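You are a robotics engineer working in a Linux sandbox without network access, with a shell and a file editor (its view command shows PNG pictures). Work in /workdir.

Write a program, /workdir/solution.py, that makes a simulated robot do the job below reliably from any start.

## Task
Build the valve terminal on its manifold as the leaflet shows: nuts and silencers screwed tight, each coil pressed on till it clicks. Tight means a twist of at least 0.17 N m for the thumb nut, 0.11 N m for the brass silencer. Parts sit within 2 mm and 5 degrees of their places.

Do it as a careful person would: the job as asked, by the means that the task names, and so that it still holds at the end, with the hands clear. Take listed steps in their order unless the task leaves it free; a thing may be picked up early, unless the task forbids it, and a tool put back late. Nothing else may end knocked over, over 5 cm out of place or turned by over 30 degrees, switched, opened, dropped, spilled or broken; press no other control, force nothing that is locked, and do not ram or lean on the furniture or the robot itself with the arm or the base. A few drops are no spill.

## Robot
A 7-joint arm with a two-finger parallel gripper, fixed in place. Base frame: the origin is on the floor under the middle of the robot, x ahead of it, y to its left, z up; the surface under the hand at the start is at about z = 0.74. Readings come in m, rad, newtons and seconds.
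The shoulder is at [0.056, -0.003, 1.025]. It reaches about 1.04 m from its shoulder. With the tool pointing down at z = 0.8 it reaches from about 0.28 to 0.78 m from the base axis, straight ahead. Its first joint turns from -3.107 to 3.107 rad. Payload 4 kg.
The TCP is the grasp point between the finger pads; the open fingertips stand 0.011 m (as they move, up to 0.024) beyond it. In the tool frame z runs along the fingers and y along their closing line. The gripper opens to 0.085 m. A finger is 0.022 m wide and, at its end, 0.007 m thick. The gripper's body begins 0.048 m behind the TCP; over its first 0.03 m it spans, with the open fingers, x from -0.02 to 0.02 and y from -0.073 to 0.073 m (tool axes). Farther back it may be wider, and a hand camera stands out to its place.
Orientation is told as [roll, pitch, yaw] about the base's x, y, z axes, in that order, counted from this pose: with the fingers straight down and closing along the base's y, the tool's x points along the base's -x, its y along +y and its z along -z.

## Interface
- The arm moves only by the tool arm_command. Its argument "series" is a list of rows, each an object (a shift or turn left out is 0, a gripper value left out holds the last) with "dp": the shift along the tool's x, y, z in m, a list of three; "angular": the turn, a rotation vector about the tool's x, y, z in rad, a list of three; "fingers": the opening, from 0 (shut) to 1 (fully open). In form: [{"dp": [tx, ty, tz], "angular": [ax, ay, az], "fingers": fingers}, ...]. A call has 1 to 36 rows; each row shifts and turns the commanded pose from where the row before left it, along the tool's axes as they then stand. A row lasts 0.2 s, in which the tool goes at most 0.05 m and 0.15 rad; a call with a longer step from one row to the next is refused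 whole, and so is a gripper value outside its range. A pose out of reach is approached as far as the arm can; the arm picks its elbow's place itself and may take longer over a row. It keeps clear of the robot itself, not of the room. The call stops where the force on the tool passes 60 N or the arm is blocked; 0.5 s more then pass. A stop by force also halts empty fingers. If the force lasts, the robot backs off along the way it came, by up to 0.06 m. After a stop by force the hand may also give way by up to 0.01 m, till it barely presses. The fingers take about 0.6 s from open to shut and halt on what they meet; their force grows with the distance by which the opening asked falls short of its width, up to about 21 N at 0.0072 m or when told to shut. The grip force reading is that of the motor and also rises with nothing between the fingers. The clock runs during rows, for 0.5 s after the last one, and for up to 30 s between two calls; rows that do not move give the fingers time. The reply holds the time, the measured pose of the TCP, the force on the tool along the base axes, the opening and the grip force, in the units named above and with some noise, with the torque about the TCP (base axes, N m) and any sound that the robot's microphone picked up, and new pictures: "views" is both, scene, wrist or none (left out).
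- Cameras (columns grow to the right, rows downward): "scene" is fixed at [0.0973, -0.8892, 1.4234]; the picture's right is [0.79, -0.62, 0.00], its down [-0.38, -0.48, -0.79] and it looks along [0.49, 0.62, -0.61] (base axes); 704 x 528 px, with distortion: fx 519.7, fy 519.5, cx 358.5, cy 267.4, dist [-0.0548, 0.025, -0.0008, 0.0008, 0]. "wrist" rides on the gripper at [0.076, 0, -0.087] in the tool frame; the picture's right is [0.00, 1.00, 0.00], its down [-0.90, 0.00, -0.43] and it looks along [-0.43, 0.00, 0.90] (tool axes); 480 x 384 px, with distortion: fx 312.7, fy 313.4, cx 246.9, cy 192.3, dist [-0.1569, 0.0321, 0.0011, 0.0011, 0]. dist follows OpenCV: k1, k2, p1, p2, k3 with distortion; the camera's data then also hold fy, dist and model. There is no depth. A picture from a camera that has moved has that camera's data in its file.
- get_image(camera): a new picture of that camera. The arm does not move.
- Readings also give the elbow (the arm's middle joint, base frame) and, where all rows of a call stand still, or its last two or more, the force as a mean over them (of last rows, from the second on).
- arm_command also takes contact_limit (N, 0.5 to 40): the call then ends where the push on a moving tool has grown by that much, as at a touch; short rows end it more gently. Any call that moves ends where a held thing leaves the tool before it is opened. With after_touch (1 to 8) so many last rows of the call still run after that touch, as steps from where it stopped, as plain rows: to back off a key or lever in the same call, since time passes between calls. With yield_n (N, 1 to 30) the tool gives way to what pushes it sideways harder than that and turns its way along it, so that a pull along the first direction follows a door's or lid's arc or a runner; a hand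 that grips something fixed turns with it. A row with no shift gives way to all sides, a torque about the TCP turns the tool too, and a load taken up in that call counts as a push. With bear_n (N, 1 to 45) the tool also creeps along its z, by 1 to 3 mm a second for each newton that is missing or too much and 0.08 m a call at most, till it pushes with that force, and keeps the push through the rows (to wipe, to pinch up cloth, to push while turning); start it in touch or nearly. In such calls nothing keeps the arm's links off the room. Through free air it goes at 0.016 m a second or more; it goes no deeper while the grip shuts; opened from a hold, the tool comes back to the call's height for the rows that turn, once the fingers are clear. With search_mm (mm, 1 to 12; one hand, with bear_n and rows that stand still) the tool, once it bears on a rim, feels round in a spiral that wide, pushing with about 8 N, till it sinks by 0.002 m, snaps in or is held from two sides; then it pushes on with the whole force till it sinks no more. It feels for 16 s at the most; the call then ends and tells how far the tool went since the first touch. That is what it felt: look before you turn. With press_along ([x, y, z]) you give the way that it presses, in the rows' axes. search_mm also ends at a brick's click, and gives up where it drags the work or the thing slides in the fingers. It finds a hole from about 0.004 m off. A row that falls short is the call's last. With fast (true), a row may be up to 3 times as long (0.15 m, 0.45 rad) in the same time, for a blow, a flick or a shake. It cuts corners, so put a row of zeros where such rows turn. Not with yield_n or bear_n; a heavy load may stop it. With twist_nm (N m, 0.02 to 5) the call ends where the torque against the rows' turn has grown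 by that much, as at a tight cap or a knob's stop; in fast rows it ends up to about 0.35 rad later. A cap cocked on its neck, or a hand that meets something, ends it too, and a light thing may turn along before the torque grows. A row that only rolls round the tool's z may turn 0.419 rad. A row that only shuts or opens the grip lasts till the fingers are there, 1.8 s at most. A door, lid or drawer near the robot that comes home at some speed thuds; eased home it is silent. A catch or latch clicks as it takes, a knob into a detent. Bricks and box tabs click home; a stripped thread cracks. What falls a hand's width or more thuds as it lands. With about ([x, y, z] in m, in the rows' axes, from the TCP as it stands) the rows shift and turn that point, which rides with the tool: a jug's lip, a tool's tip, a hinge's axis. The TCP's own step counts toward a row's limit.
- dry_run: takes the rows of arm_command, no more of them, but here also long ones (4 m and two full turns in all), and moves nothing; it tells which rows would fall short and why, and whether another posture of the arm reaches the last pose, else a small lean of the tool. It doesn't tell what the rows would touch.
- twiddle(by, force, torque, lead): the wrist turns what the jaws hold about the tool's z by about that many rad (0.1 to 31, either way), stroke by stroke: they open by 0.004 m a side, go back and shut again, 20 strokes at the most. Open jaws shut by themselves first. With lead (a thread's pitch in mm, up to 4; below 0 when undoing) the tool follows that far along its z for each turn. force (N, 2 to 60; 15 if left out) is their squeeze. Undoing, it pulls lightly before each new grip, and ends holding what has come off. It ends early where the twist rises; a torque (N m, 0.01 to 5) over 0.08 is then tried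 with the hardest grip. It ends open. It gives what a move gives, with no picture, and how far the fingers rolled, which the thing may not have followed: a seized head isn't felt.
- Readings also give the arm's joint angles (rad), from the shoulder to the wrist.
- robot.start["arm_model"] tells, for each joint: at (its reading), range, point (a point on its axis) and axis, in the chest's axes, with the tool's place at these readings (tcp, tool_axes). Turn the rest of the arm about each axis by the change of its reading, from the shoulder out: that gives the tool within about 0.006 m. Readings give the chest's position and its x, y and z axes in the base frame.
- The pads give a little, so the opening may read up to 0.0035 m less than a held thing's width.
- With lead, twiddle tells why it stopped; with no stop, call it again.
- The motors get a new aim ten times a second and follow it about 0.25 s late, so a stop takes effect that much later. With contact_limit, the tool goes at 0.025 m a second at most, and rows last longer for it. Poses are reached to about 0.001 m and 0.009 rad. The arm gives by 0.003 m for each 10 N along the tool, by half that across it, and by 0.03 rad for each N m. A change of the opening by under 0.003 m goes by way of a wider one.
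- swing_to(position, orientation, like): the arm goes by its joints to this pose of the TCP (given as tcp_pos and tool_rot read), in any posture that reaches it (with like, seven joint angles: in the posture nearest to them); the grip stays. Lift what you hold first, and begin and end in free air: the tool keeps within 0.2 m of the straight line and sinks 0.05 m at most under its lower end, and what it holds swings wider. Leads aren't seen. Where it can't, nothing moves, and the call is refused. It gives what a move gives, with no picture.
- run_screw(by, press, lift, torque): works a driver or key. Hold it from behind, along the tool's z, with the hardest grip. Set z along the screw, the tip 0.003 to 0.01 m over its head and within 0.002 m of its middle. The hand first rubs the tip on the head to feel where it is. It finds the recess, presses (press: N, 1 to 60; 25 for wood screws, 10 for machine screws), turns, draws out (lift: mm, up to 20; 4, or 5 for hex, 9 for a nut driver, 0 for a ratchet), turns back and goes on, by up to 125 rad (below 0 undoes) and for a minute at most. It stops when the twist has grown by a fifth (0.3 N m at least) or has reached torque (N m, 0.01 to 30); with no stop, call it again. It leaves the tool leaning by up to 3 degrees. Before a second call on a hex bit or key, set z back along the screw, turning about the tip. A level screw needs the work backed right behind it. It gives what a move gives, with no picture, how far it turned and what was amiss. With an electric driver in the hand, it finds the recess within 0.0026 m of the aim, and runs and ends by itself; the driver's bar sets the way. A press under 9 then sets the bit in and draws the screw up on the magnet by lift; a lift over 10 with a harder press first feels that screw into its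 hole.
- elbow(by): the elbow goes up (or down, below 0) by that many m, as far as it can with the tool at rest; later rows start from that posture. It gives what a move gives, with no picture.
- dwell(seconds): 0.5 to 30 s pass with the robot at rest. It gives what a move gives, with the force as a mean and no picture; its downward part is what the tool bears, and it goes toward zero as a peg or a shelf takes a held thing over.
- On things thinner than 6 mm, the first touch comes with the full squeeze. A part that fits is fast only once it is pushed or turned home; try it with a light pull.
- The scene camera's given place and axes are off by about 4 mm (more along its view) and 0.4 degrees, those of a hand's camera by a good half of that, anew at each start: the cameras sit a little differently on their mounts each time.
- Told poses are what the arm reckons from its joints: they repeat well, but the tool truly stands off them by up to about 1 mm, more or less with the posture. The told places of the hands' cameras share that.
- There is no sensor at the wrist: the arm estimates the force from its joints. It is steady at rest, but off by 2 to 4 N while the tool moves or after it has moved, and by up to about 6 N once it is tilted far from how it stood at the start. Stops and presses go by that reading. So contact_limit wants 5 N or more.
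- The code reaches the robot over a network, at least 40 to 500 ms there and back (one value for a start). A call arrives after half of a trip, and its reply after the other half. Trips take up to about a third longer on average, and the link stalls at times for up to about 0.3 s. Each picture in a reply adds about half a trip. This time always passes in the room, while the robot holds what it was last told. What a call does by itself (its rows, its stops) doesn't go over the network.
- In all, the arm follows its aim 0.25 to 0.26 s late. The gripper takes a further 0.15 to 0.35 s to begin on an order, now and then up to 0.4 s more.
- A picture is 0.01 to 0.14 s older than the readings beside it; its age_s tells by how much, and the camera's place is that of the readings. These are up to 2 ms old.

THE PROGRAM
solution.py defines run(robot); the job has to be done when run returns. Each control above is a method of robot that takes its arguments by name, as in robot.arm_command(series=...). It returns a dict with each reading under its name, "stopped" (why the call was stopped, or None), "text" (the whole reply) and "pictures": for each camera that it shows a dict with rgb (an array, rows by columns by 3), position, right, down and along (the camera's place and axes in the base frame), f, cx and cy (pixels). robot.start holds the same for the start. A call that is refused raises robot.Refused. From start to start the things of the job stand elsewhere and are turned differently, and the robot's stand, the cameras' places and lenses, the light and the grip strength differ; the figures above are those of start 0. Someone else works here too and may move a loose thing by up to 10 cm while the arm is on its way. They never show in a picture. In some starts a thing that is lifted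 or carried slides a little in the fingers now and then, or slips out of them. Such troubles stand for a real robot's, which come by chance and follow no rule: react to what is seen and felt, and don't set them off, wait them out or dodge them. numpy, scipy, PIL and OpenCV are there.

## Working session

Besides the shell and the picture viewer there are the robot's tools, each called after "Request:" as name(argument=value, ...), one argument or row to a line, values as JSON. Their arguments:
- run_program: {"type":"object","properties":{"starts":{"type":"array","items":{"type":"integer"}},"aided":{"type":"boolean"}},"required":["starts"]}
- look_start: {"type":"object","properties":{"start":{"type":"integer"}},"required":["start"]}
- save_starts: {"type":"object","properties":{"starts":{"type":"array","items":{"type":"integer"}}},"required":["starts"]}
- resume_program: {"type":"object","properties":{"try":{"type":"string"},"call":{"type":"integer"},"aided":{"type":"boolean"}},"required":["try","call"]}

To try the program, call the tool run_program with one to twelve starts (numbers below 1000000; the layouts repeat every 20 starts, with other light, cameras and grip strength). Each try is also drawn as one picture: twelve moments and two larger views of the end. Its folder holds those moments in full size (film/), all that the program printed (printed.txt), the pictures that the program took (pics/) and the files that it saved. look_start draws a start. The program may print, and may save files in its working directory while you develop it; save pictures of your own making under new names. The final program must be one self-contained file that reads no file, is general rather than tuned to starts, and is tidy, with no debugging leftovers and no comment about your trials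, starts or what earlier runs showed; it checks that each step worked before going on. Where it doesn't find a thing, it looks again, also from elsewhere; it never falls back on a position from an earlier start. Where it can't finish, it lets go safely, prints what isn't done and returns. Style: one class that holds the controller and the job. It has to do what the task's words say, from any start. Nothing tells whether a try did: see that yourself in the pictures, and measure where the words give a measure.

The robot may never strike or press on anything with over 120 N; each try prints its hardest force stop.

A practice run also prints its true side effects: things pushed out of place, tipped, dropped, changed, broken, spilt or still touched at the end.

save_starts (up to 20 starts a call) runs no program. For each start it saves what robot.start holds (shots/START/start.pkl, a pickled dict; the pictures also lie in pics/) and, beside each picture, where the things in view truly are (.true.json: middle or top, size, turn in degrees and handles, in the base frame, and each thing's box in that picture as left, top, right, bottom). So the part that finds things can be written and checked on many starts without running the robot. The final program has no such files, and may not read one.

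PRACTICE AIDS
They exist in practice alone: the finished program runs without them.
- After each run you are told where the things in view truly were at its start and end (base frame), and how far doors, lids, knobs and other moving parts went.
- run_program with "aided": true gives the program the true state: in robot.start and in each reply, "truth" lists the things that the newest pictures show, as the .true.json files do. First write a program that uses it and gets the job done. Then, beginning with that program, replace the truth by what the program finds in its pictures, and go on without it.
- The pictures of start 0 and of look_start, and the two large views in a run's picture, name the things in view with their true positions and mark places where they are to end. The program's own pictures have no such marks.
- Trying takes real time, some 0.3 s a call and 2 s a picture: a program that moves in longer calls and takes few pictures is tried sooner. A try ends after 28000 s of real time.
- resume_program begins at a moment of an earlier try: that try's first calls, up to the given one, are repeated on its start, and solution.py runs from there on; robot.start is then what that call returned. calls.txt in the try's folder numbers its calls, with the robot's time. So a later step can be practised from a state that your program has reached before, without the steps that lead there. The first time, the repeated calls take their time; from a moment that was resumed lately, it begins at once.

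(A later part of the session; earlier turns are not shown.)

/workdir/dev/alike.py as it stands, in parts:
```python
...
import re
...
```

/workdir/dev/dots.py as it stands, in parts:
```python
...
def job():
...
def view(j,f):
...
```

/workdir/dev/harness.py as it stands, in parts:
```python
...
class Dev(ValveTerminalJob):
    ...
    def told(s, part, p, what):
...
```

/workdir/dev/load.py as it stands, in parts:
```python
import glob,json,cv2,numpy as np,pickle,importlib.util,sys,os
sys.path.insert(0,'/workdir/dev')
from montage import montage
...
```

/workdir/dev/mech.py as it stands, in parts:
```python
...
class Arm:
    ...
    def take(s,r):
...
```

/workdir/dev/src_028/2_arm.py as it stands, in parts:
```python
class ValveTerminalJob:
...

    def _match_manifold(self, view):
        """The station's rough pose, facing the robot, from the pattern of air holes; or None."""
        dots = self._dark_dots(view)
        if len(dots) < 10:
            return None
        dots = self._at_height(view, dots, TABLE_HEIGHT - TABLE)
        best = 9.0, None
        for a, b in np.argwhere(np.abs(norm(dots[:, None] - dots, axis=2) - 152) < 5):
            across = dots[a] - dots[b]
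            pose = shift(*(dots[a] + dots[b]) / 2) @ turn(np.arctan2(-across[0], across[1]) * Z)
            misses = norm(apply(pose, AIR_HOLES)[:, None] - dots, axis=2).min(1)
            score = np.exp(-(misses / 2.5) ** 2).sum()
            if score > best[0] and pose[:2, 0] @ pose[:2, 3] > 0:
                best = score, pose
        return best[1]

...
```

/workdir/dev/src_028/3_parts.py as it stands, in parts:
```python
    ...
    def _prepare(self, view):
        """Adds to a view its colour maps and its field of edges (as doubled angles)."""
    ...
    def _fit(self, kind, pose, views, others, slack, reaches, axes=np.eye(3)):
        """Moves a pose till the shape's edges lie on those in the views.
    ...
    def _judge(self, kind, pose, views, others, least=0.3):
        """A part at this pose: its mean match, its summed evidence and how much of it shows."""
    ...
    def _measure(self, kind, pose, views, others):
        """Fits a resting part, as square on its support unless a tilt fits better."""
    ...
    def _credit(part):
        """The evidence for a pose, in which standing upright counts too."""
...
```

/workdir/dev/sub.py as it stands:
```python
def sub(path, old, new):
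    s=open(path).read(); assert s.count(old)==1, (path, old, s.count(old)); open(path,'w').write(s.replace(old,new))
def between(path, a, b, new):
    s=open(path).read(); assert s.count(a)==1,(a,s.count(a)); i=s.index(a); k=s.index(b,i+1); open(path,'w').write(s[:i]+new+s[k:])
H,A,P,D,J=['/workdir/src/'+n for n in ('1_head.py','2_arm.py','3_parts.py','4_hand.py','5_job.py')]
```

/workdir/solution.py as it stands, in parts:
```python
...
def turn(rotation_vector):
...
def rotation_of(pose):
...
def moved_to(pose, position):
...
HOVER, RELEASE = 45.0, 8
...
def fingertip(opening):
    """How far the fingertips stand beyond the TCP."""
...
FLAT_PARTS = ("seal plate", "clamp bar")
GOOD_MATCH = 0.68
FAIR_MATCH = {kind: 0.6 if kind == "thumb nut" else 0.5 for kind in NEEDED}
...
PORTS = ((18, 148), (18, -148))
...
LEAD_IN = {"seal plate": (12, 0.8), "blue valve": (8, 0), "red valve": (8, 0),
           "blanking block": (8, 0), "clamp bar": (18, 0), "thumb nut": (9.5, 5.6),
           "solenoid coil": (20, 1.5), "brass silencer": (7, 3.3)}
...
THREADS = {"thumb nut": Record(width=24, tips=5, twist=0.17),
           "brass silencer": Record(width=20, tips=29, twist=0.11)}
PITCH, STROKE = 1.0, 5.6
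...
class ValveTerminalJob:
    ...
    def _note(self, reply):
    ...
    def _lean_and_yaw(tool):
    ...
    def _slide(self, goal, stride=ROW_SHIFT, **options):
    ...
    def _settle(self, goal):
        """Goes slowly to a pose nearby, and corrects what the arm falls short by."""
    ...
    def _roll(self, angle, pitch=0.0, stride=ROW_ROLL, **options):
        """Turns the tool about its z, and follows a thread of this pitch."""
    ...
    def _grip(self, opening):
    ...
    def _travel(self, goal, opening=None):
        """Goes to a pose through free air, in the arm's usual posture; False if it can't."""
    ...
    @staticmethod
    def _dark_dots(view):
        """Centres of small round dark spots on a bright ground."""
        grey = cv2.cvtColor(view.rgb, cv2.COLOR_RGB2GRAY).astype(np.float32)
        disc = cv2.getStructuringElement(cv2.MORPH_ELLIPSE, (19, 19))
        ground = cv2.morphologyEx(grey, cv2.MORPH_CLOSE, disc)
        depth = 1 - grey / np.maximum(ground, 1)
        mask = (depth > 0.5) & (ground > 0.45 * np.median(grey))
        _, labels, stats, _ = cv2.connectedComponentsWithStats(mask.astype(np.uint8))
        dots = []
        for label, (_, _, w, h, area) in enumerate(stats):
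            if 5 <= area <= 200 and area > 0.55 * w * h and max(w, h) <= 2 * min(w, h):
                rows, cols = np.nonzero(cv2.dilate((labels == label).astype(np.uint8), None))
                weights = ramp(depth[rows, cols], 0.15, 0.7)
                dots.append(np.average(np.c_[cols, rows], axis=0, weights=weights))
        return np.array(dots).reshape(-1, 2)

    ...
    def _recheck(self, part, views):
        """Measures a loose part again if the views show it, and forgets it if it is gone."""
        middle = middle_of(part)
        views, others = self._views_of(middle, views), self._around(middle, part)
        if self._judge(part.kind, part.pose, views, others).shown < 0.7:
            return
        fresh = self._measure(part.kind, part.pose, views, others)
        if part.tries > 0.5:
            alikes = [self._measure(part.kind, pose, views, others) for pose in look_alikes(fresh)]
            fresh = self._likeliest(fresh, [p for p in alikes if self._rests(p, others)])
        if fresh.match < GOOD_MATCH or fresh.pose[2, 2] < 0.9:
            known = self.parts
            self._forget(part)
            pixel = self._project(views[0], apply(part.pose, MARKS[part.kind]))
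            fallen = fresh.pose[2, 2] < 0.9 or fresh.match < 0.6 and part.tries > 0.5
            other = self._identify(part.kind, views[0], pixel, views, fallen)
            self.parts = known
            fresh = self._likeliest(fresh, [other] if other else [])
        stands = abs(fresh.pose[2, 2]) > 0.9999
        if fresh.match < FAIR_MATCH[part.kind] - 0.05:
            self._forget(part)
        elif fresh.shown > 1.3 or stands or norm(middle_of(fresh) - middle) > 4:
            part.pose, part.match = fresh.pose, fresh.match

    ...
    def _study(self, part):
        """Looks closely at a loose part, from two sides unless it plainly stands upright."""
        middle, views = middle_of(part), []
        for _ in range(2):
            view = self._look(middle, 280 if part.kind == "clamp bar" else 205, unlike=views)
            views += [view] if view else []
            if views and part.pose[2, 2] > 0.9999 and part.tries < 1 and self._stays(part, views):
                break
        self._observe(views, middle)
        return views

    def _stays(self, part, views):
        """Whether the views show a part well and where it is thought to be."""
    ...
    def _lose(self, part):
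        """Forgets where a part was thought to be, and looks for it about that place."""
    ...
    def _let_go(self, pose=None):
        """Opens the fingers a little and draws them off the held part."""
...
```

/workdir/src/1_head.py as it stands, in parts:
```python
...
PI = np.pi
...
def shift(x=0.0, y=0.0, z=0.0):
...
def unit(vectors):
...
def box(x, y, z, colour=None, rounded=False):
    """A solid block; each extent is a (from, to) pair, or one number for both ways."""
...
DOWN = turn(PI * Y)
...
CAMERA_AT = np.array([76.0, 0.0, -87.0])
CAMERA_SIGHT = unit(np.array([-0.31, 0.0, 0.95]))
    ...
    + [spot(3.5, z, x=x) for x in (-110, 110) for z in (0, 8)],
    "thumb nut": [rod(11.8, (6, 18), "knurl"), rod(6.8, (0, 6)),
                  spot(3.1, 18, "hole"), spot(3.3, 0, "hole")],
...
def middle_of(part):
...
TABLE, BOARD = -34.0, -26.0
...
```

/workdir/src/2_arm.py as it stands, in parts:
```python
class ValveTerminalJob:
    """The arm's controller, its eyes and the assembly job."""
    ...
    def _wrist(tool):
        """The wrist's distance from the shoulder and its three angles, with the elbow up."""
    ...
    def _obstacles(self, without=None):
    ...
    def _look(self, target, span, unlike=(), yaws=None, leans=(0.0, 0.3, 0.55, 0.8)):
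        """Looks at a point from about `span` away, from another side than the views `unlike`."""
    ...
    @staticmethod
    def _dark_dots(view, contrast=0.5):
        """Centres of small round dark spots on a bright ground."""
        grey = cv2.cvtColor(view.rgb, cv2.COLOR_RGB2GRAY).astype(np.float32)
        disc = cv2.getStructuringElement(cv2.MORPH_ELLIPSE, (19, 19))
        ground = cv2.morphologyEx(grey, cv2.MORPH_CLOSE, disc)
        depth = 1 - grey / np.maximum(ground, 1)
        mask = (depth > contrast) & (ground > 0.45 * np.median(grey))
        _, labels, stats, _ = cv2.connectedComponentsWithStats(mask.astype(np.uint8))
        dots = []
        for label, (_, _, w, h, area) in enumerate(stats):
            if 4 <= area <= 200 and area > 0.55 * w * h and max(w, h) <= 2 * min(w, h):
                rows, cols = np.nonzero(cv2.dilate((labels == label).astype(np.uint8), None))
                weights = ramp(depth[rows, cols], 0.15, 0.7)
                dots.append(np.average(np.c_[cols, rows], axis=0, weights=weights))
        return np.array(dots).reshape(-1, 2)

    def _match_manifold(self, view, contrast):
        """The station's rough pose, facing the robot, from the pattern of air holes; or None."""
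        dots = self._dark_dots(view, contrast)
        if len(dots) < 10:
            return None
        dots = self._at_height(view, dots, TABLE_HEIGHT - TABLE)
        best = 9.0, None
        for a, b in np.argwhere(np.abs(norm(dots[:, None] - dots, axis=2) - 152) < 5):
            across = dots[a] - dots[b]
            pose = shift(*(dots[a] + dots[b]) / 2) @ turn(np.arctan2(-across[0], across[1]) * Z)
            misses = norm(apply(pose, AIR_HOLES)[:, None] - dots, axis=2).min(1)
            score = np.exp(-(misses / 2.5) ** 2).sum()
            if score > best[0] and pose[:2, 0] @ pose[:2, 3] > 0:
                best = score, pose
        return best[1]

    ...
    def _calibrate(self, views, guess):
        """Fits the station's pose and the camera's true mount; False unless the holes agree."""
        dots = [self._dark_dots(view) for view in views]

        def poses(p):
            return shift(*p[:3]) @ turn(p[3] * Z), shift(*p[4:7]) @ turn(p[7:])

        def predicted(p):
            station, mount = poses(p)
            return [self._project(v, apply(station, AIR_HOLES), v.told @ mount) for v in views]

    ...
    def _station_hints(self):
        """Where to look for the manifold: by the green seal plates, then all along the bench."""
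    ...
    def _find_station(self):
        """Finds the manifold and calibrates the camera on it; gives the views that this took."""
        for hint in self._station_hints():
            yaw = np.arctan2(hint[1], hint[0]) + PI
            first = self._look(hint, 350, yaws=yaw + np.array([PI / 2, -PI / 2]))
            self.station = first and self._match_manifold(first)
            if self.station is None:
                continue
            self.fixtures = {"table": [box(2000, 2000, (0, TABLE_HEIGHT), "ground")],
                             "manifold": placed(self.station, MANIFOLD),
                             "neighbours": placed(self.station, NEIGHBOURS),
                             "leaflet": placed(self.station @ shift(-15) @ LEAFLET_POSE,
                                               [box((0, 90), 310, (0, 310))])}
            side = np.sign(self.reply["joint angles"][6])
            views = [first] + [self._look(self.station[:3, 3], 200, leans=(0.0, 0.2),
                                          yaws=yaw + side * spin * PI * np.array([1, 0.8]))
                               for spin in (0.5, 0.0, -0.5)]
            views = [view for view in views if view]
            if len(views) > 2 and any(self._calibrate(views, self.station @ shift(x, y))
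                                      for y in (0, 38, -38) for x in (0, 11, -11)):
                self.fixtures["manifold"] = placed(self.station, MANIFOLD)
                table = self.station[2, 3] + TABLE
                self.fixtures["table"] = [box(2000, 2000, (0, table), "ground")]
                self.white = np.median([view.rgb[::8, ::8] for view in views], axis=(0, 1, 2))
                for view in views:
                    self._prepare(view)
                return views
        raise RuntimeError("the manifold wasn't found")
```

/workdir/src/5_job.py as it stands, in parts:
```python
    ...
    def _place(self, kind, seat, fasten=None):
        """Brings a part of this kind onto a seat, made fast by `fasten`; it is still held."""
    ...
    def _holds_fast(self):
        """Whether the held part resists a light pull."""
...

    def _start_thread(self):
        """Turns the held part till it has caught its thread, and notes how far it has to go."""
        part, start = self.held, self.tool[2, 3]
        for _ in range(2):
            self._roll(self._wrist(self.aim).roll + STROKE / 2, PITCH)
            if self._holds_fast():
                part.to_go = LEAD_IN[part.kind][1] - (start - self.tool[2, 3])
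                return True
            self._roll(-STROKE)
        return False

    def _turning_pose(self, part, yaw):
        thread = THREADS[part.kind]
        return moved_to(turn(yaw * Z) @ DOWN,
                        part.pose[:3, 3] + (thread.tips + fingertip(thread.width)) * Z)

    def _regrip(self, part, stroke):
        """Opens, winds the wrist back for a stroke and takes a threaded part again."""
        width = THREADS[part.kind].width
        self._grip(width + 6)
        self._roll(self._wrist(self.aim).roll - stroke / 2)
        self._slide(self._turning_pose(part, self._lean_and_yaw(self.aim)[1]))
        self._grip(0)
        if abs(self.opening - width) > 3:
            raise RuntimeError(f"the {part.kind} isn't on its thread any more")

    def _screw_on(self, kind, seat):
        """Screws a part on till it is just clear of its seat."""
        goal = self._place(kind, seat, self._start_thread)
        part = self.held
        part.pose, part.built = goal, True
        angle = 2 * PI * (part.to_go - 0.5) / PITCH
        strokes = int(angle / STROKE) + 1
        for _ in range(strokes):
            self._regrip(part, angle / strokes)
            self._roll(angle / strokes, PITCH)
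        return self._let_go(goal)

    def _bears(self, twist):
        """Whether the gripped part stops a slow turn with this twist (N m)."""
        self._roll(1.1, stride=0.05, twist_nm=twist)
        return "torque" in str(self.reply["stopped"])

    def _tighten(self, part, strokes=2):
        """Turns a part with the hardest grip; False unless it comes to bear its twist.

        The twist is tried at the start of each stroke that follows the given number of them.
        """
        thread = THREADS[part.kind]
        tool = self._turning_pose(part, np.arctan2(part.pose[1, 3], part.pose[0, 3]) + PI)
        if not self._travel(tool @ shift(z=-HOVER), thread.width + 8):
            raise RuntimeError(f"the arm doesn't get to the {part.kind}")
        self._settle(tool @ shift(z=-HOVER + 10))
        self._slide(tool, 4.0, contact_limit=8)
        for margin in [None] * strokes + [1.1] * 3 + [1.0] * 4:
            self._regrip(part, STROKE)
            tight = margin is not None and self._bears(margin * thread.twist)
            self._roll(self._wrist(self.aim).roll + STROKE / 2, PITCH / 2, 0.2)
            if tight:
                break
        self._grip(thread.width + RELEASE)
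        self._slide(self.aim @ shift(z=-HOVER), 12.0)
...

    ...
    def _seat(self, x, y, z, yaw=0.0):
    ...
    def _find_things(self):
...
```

```bash
cd /workdir; export OMP_NUM_THREADS=1 OPENBLAS_NUM_THREADS=1; cat > /tmp/e.py <<'E'
import sys; sys.path.insert(0,'/workdir/dev')
from sub import *
sub(A,'''    def _dark_dots(view, contrast=0.5):''','''    def _dark_dots(view, contrast):''')
sub(A,'''    def _match_manifold(self, view, contrast):''','''    def _match_manifold(self, view):''')
sub(A,'''        dots = self._dark_dots(view, contrast)
        if len(dots) < 10:''','''        dots = self._dark_dots(view, 0.3)
        if len(dots) < 10:''')
sub(A,"dots = [self._dark_dots(view) for view in views]","dots = [self._dark_dots(view, 0.45) for view in views]")
sub(A,'''        for hint in self._station_hints():
            yaw = np.arctan2(hint[1], hint[0]) + PI
            first = self._look(hint, 350, yaws''','''        for span, hint in product((350, 260), self._station_hints()):
            yaw = np.arctan2(hint[1], hint[0]) + PI
            first = self._look(hint, span, yaws''')
E
python3 /tmp/e.py; cat >> dev/dots.py <<'E'
CAM=None
def tool_of(v):
    r,dn,a=v.told[:3,0],v.told[:3,1],v.told[:3,2]
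    c,s=CAMERA_SIGHT[2],-CAMERA_SIGHT[0]
    x=-c*dn-s*a; z=-s*dn+c*a
    T=np.eye(4); T[:3,0]=unit(x); T[:3,1]=r; T[:3,2]=unit(z); T[:3,3]=v.told[:3,3]-T[:3,:3]@CAMERA_AT
    return T
def setup(run):
    j=job(); fs=sorted(glob.glob(f'/workdir/runs/{run}/pics/*_wrist.png'))[1:]
    V=[view(j,f) for f in fs[:4]]; g=j._match_manifold(V[0])
    j.ok=j._calibrate(V,g)
    j.white=np.median([v.rgb[::8,::8] for v in V],axis=(0,1,2)); j.parts=[]; j.held=None
    j.fixtures={'table':[box(2000,2000,(0,j.station[2,3]+TABLE),'ground')]} if j.ok else {}
    return j,fs
def load(j,f,opening=85):
    v=view(j,f); v.tool=tool_of(v); v.opening=opening; j._prepare(v); return v
E
cat > /tmp/t.py <<'E'
import sys; sys.path.insert(0,'/workdir/dev')
from dots import *
np.set_printoptions(precision=2,suppress=True)
j,fs=setup('028_start122'); k='thumb nut'; O=j._obstacles()
V=[load(j,f,o) for f,o in zip(fs[-5:],(45,85,42,24,24))]
c=np.array([415.1,-183.6,749])
def rep(p): return f"z{p.pose[2,2]:.2f} mid{middle_of(p)} m{p.match:.2f} mer{p.merit:.0f} sh{p.shown:.2f} cr{j._credit(p):.0f}"
for name,vs in (('365',V[:1]),('368',V[1:2]),('371',V[2:3]),('368+371',V[1:3]),('all',V[:3])):
    for att in (np.eye(4),DOWN):
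        best=None
        for d in (0*X,2*X,-2*X,2*Y,-2*Y):
            p=j._measure(k,shift(*c+d)@att@shift(z=-9),vs,O)
            if not best or p.merit>best.merit: best=p
        print(name,rep(best))
for v in V[3:]:
    for att in (np.eye(4),DOWN):
        # part centred in the fingers
        best=None
        for depth in (8,11,14,17):
            pose=v.tool@shift(z=depth)@DOWN@att@shift(z=-9)
            pose=j._fit(k,pose,[v],[],(1.5,0.1,0.3,1e-3,0.01,3e-3),(2,1.5,1,1),v.tool[:3,:3])
            p=j._judge(k,pose,[v],[],0.1)
            if not best or p.match>best.match: best,bd=p,depth
        print('hand',bd,rep(best))
E
timeout 200 python3 /tmp/t.py; cat > /tmp/t2.py <<'E'
import sys; sys.path.insert(0,'/workdir/dev')
from dots import *
import os
out=[]
for run in sorted(glob.glob('/workdir/runs/02[2358]_*')):
    try: j,fs=setup(os.path.basename(run)); out.append(int(j.ok))
    except Exception as e: out.append(run[-8:])
print(out)
E
timeout 300 python3 /tmp/t2.py
```

```text
365 z1.00 mid[ 415.42 -185.01  749.16] m0.50 mer1 sh0.96 cr7
365 z-1.00 mid[ 415.33 -184.89  749.16] m0.55 mer10 sh0.91 cr10
368 z1.00 mid[ 414.96 -184.28  749.16] m0.70 mer26 sh1.00 cr32
368 z-1.00 mid[ 415.34 -184.46  749.16] m0.74 mer39 sh1.00 cr39
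371 z0.97 mid[ 413.68 -183.58  748.93] m0.78 mer32 sh1.00 cr32
371 z-1.00 mid[ 415.91 -184.67  749.16] m0.80 mer50 sh1.00 cr50
368+371 z1.00 mid[ 415.75 -184.57  749.16] m0.64 mer30 sh2.00 cr42
368+371 z-1.00 mid[ 415.72 -184.58  749.16] m0.75 mer86 sh2.00 cr86
all z1.00 mid[ 415.65 -184.75  749.16] m0.57 mer26 sh2.96 cr44
all z-1.00 mid[ 415.57 -184.7   749.16] m0.67 mer92 sh2.92 cr92
hand 11 z0.99 mid[539.77 263.75 867.39] m0.17 mer-2 sh1.00 cr4
hand 8 z-0.99 mid[539.09 263.37 870.57] m0.12 mer-15 sh1.00 cr-15
hand 11 z0.98 mid[534.96 262.19 857.85] m0.19 mer2 sh1.00 cr2
hand 17 z-0.98 mid[536.51 263.04 852.07] m0.14 mer-9 sh1.00 cr-9
[1, 1, 1, 1, 1, 1, 1, 1, 1, 1, 1, 1, 1, 1, 1, 1, 1, 1, 1, 0, 1, 1, 1, 1, 1, 1, 1, 1, 0, 1, 1, 1, 1, 1, 1, 1, 1, 1, 1, 1, 1, 1, 1, 1, 0, 1, 1, 1]
```

```bash
cd /workdir; export OMP_NUM_THREADS=1 OPENBLAS_NUM_THREADS=1; nproc; cat dev/rep.py; cd dev; ls -d ../runs/023_* ../runs/022_* | xargs -n1 basename | timeout 400 xargs -P 6 -n1 python3 alike.py 2>&1 | cut -c1-220
```

```text
1
"""Rebuild views and the map from a try's snaps.pkl."""
import pickle,sys,glob,json,cv2,time,numpy as np,types
sys.path.insert(0,'/workdir')
S=types.ModuleType('S'); exec(''.join(open(f).read() for f in sorted(glob.glob('/workdir/src/[0-9]*.py'))),S.__dict__)
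from types import SimpleNamespace as R
np.set_printoptions(suppress=True,precision=2,linewidth=200)
class Run:
    def __init__(s,name):
        s.dir='/workdir/runs/'+name; s.d=d=pickle.load(open(s.dir+'/snaps.pkl','rb')); s.snaps=d['snaps']
        s.files=sorted(glob.glob(s.dir+'/pics/*wrist.png'),key=lambda f:int(f.split('/')[-1].split('_')[0]))[-len(s.snaps):]
        s.j=j=S.ValveTerminalJob.__new__(S.ValveTerminalJob); j.held=None; j.parts=[]
        for k in ('mount','white','station','fixtures'): setattr(j,k,d[k])
    def index(s,n): return min(range(len(s.snaps)),key=lambda i:abs(s.snaps[i]['n']-n))
    def view(s,n):
        i=s.index(n); sn=s.snaps[i]; f=s.files[i]; c=json.load(open(f[:-3]+'json')); c=c.get('camera',c)
        c['rgb']=cv2.imread(f)[...,::-1].copy(); s.j.tool=sn['tool']; s.j.opening=sn['opening']
        v=s.j._view(c); assert np.abs(v.told-sn['told']).max()<1, (v.told,sn['told']); v.told=sn['told']; v.pose=v.told@s.j.mount; s.j._prepare(v); return v
    def map(s,n):
        s.j.parts=[R(**p,tries=0,failed=[],merit=0,shown=1) for p in s.snaps[s.index(n)]['parts']]; return s.j
def deg(p): return round(float(np.degrees(np.arccos(np.clip(p[2,2],-1,1)))),1)
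def desc(p): return p and f'{p.kind[:6]} {S.middle_of(p).round(1)} t{deg(p.pose)} m{p.match:.2f} merit{p.merit:.0f} sh{p.shown:.1f}'
def tile(j,v,kind,pose,size=240,text=''):
    c=S.apply(pose,S.MIDDLES[kind]); u=j._project(v,c); h=313*(36 if S.is_round(kind) else 50 if kind!='clamp bar' else 130)/np.linalg.norm(c-v.pose[:3,3]); k=size/2/h
    im=cv2.warpAffine(v.rgb,np.array([[k,0,size/2-k*u[0]],[0,k,size/2-k*u[1]]]),(size,size),flags=cv2.INTER_CUBIC)
    for q in j._project(v,j._outline(S.SHAPES[kind],pose,v,v.hand).points): cv2.circle(im,tuple(np.int32(((q-u)*k+size/2).round())),0,(255,0,255),-1)
    cv2.putText(im,text,(2,11),0,.4,(255,255,0)); return im
def sheet(T,path='/tmp/m.png',w=6):
    T=list(T); T+=[0*T[0]]*(-len(T)%w); cv2.imwrite(path,np.vstack([np.hstack(T[i:i+w]) for i in range(0,len(T),w)])[...,::-1])
_init=Run.__init__
def _fresh(s,name):
    _init(s,name); j=s.j; j.fixtures['manifold']=S.placed(j.station,S.MANIFOLD); j.fixtures['neighbours']=S.placed(j.station,S.NEIGHBOURS)
Run.__init__=_fresh
022_start45 thu 30/3; thu 46/29
022_start42 bla 52/50; thu 32/6
022_start41 bla 74/37; thu 44/34; thu 57/44; sol 157/116; sol 162/126; sol 160/0; sol 183/124; sol 176/122; bra 194/28
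022_start47 thu 27/2; thu 46/30; thu 34/-2; sol 161/117; sol 156/101; sol 151/104; sol 169/122; sol 160/101; bra 184/33; bra 187/33
022_start46 bla 135/100; thu 31/16; thu 58/43; sol 172/137; sol 156/128; sol 177/0; sol 183/134; bra 113/23; bra 192/31; bra 193/33
022_start43 bla 133/104; thu 60/51; thu 59/54; thu 56/39; sol 164/113; sol 158/106; sol 180/120; sol 169/118; bra 194/36; bra 191/40
022_start50 bla 133/112; thu 39/0; thu 54/51; sol 94/22; sol 171/132; sol 176/127; sol 185/0; bra 188/34; bra 195/40
022_start49 bla 122/107; thu 36/-3; thu 31/-0; sol 166/125; sol 168/122; sol 155/113; sol 165/125; bra 177/25; bra 193/33
022_start54 bla 113/85; thu 27/-4; thu 36/28; sol 170/123; sol 159/127; sol 178/0; sol 166/122; bra 192/42; bra 196/28
022_start53 bla 111/67; bla 131/93; thu 45/24; thu 63/34; sol 133/116; sol 169/138; sol 162/137; sol 181/0; bra 203/25; bra 197/43
022_start56 bla 123/100; thu 23/6; thu 58/43; sol 130/104; sol 160/136; sol 159/111; sol 178/0; bra 196/38; bra 193/45
023_start60 thu 52/33; thu 45/20; sol 145/98; sol 165/117; sol 155/106; sol 166/0; bra 200/35; bra 196/37
022_start55 bla 159/136; thu 58/42; thu 35/30; sol 116/93; sol 114/93; sol 120/0; sol 120/0; sol 179/0; sol 176/0; sol 183/0; sol 176/0; sol 169/117; bra 199/41; bra 195/49
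023_start61 bla 68/16; thu 41/24; thu 59/48; sol 140/124; sol 160/128; sol 163/130; sol 162/125; bra 190/20
023_start62 bla 64/82 FLIP@206 t90.0; thu 53/8; thu 24/4; sol 138/94; sol 176/0; sol 159/140; sol 175/130; bra 186/32; bra 195/45
023_start64 bla 136/105; thu 43/27; thu 64/50; thu 45/16; sol 167/129; sol 161/114; sol 180/0; sol 157/112; bra 168/37; bra 204/30
023_start65 thu 42/26; thu 43/24; sol 152/100; sol 129/87; sol 164/120; sol 156/104; sol 170/120; bra 196/42; bra 200/43
023_start68 bla 123/90; thu 20/3; thu 53/35; sol 163/142; sol 171/135; sol 170/129; sol 177/0; bra 196/48; bra 195/47
023_start71 bla 133/112; thu 49/11; thu 45/37; sol 140/105; sol 172/110; sol 181/126; sol 164/116; bra 187/43; bra 189/32
023_start76 bla 114/92; thu 31/9; thu 58/44; sol 150/94; sol 158/0; sol 170/106; sol 189/0; bra 194/39; bra 193/38
023_start72 bla 140/125; thu 57/35; thu 58/39; sol 141/109; sol 163/131; sol 169/117; sol 178/130; bra 165/28; bra 197/26
023_start78 bla 132/101; thu 44/25; thu 57/46; sol 101/0; sol 110/73; sol 146/103; sol 154/134; bra 197/46; bra 195/40
023_start79 bla 108/75; thu 60/52; thu 64/54; sol 177/0; sol 167/115; sol 176/121; sol 175/126; bra 193/38; bra 189/42
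023_start77 bla 98/46; thu 19/3; thu 61/53; sol 120/0; sol 172/123; sol 159/121; sol 176/113; sol 171/107; bra 194/25; bra 199/30
```

```bash
cd /workdir; export OMP_NUM_THREADS=1 OPENBLAS_NUM_THREADS=1; cat > /tmp/t2.py <<'E'
import sys; sys.path.insert(0,'/workdir/dev')
from dots import *
import os
runs=sorted(glob.glob('/workdir/runs/02[2358]_*'))
orig=ValveTerminalJob._dark_dots
tab={}
for run in runs:
    if run.endswith('136'): continue
    j=job(); fs=sorted(glob.glob(f'{run}/pics/*_wrist.png'))[1:5]
    for blur in (0,0.8):
      for c in (0.5,0.4,0.3):
        V=[view(j,f) for f in fs]
        if blur:
            for v in V: v.rgb=cv2.GaussianBlur(v.rgb,(0,0),blur)
        j._dark_dots=orig; g=j._match_manifold(V[0])
        j._dark_dots=lambda v,_: orig(v,c)
        ok=j._calibrate(V,g)
        tab.setdefault((blur,c),[]).append(None if not ok else np.r_[j.station[:3,3],j.mount[:3,3]])
        if not ok and not blur: print(run[-12:],c)
ref=tab[(0,0.5)]
for k,v in tab.items():
    d=np.array([np.abs(a-b) for a,b in zip(v,ref) if a is not None and b is not None])
    print(k,sum(a is None for a in v),d.max(0).round(2))
E
timeout 400 python3 /tmp/t2.py
```

```text
/023_start72 0.5
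/023_start72 0.4
/023_start72 0.3
025_start107 0.5
025_start107 0.4
025_start107 0.3
028_start121 0.5
(0, 0.5) 3 [0. 0. 0. 0. 0. 0.]
(0, 0.4) 2 [0.   0.   0.   0.01 0.   0.01]
(0, 0.3) 2 [0.   0.   0.   0.01 0.   0.01]
(0.8, 0.5) 3 [0.01 0.01 0.   0.06 0.08 0.02]
(0.8, 0.4) 4 [0.01 0.   0.   0.03 0.03 0.02]
(0.8, 0.3) 3 [0.01 0.   0.   0.03 0.03 0.02]
```

```bash
cd /workdir; export OMP_NUM_THREADS=1 OPENBLAS_NUM_THREADS=1; cat > /tmp/e.py <<'E'
import sys; sys.path.insert(0,'/workdir/dev')
from sub import *
sub(A,"def _dark_dots(view, contrast):","def _dark_dots(view):")
sub(A,"(depth > contrast)","(depth > 0.33)")
sub(A,"self._dark_dots(view, 0.3)","self._dark_dots(view)")
sub(A,"self._dark_dots(view, 0.45)","self._dark_dots(view)")
sub(H,'''GOOD_MATCH = 0.68''','''# The parts that look much the same on their heads as on their feet.
DECEPTIVE_PARTS = ("thumb nut", "solenoid coil", "blanking block")
GOOD_MATCH = 0.68''')
sub(D,'''        middle, views = middle_of(part), []
        for _ in range(2):
            view = self._look(middle, 280 if part.kind == "clamp bar" else 205, unlike=views)
            views += [view] if view else []
            if views and part.pose[2, 2] > 0.9999 and part.tries < 1 and self._stays(part, views):
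                break
''','''        middle, views = middle_of(part), []
        plain = part.pose[2, 2] > 0.9999 and part.tries < 1 and part.kind not in DECEPTIVE_PARTS
        for _ in range(2):
            view = self._look(middle, 280 if part.kind == "clamp bar" else 205, unlike=views)
            views += [view] if view else []
            if views and plain and self._stays(part, views):
                break
''')
sub(P,'''        if part.tries > 0.5:
            alikes''','''        if part.tries > (0 if part.kind in DECEPTIVE_PARTS else 0.5):
            alikes''')
between(J,"    def _start_thread(self):","    def _bears(",'''    def _start_thread(self):
        """Turns the held part till it has caught its thread; how far it has to go, or None."""
        start = self.tool[2, 3]
        for _ in range(2):
            self._roll(self._wrist(self.aim).roll + STROKE / 2, PITCH)
            if self._holds_fast():
                return LEAD_IN[self.held.kind][1] - (start - self.tool[2, 3])
            self._roll(-STROKE)
        return None

    def _turning_pose(self, part, yaw):
        thread = THREADS[part.kind]
        return moved_to(turn(yaw * Z) @ DOWN,
                        part.pose[:3, 3] + (thread.tips + fingertip(thread.width)) * Z)

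    def _regrip(self, part, roll):
        """Opens, winds the wrist to a roll and takes a threaded part again; False if it is gone."""
        width = THREADS[part.kind].width
        self._grip(width + 6)
        self._roll(self._wrist(self.aim).roll - roll)
        self._slide(self._turning_pose(part, self._lean_and_yaw(self.aim)[1]))
        self._grip(0)
        return abs(self.opening - width) < 3

    def _run_down(self, seat):
        """Screws the held part on till it is just clear of its seat; False if it doesn't take."""
        part, to_go = self.held, self._start_thread()
        if to_go is None:
            return False
        part.pose, angle = seat, 2 * PI * max(to_go - 0.5, 0) / PITCH
        strokes = int(angle / STROKE) + 1
        for _ in range(strokes):
            if not self._regrip(part, angle / strokes / 2):
                self._lose(self._let_go(seat))
                return False
            self._roll(angle / strokes, PITCH)
        return True

    def _screw_on(self, kind, seat):
        part = self._let_go(self._place(kind, seat, lambda: self._run_down(seat)))
        part.built = True
        return part

''')
sub(J,'''            self._regrip(part, STROKE)
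''','''            if not self._regrip(part, STROKE / 2):
                raise RuntimeError(f"the {part.kind} isn't on its thread any more")
''')
E
python3 /tmp/e.py; cat dev/sub.py; grep -n "def _bears" -B12 -A6 src/5_job.py
cat > dev/twist2.py <<'E'


class T(ValveTerminalJob):
    def ready(s, part, angle, forward, grip):
        if s.opening < 23: s._grip(26)
        s._roll(s._wrist(s.aim).roll - angle - (0.4 if forward else -0.4))
        s._slide(s._turning_pose(part, s._lean_and_yaw(s.aim)[1]))
        s._roll(0.4 if forward else -0.4)
        if grip: s._grip(0)
    def bisect(s, lo, hi, n, test):
        log = []
        for _ in range(n):
            m = (lo + hi) / 2; ok, extra = test(m); log.append(f'{m:.3f}{"S" if ok else "-"}{extra}')
            lo, hi = (m, hi) if ok else (lo, m)
        return f'{(lo + hi) / 2:.3f} ' + ' '.join(log)
    def probe(s, part, angle, forward, grip, thr):
        s.ready(part, angle, forward, grip); a = s.tool.copy(); t0 = s.reply['torque'][2]
        s._roll(0.9, stride=0.05, twist_nm=thr)
        return 'torque' in str(s.reply['stopped']), f'{norm(rotation_of(inv(a) @ s.tool)):.2f}({t0},{s.reply["torque"][2]})'
    def twid(s, part, thr):
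        s.ready(part, 1.0, False, False)
        r = s._note(s.robot.twiddle(by=1.0, force=60, torque=thr)); s.aim = s.tool.copy()
        return 'rose' in r['text'], ''
def run(robot):
    j = T(robot); j._find_things()
    part = j._screw_on("brass silencer", j._seat(*PORTS[0], -7))
    thread = THREADS[part.kind]
    tool = j._turning_pose(part, np.arctan2(part.pose[1, 3], part.pose[0, 3]) + PI)
    j._travel(tool @ shift(z=-HOVER), thread.width + 8); j._settle(tool @ shift(z=-HOVER + 10)); j._slide(tool, 4.0, contact_limit=8)
    for _ in range(3):
        j._regrip(part, STROKE / 2); g = j.reply['grasp_force']; j._roll(STROKE, PITCH / 2, 0.2)
    print('grip', g, 'old', j._regrip(part, STROKE / 2) and j._bears(0.11))
    for angle in (2.4, -0.5):
        for forward in (0, 1):
            print(angle, forward, 'held', j.bisect(0.04, 0.28, 4, lambda t: j.probe(part, angle, forward, True, t)))
            print(angle, forward, 'free', j.bisect(0.01, 0.09, 2, lambda t: j.probe(part, angle, forward, False, t)))
    print('twiddle', j.bisect(0.085, 0.245, 4, lambda t: j.twid(part, t)))
    j._grip(30); j._slide(j.aim @ shift(z=-HOVER), 12.0)
E
cat src/[0-9]*.py dev/twist2.py > solution.py; python3 -m pyflakes solution.py; awk 'length>100' src/*.py
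```

```text
def sub(path, old, new):
    s=open(path).read(); assert s.count(old)==1, (path, old, s.count(old)); open(path,'w').write(s.replace(old,new))
def between(path, a, b, new):
    s=open(path).read(); assert s.count(a)==1,(a,s.count(a)); i=s.index(a); k=s.index(b,i+1); open(path,'w').write(s[:i]+new+s[k:])
H,A,P,D,J=['/workdir/src/'+n for n in ('1_head.py','2_arm.py','3_parts.py','4_hand.py','5_job.py')]
117-        for _ in range(strokes):
118-            if not self._regrip(part, angle / strokes / 2):
119-                self._lose(self._let_go(seat))
120-                return False
121-            self._roll(angle / strokes, PITCH)
122-        return True
123-
124-    def _screw_on(self, kind, seat):
125-        part = self._let_go(self._place(kind, seat, lambda: self._run_down(seat)))
126-        part.built = True
127-        return part
128-
129:    def _bears(self, twist):
130-        """Whether the gripped part stops a slow turn with this twist (N m)."""
131-        self._roll(1.1, stride=0.05, twist_nm=twist)
132-        return "torque" in str(self.reply["stopped"])
133-
134-    def _tighten(self, part, strokes=2):
135-        """Turns a part with the hardest grip; False unless it comes to bear its twist.
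python3.13: No module named pyflakes
```

```bash
cd /workdir; cat > /tmp/e.py <<'E'
import sys; sys.path.insert(0,'/workdir/dev')
from sub import *
sub(J,'''        part.pose, angle = seat, 2 * PI * max(to_go - 0.5, 0) / PITCH
''','''        part.pose, part.built = seat, True
        angle = 2 * PI * max(to_go - 0.5, 0) / PITCH
''')
sub(J,'''        part = self._let_go(self._place(kind, seat, lambda: self._run_down(seat)))
        part.built = True
        return part
''','''        return self._let_go(self._place(kind, seat, lambda: self._run_down(seat)))
''')
E
python3 /tmp/e.py; cat src/[0-9]*.py dev/twist2.py > solution.py; python3 -c "import ast;ast.parse(open('solution.py').read())"
```

```text
(no output)
```

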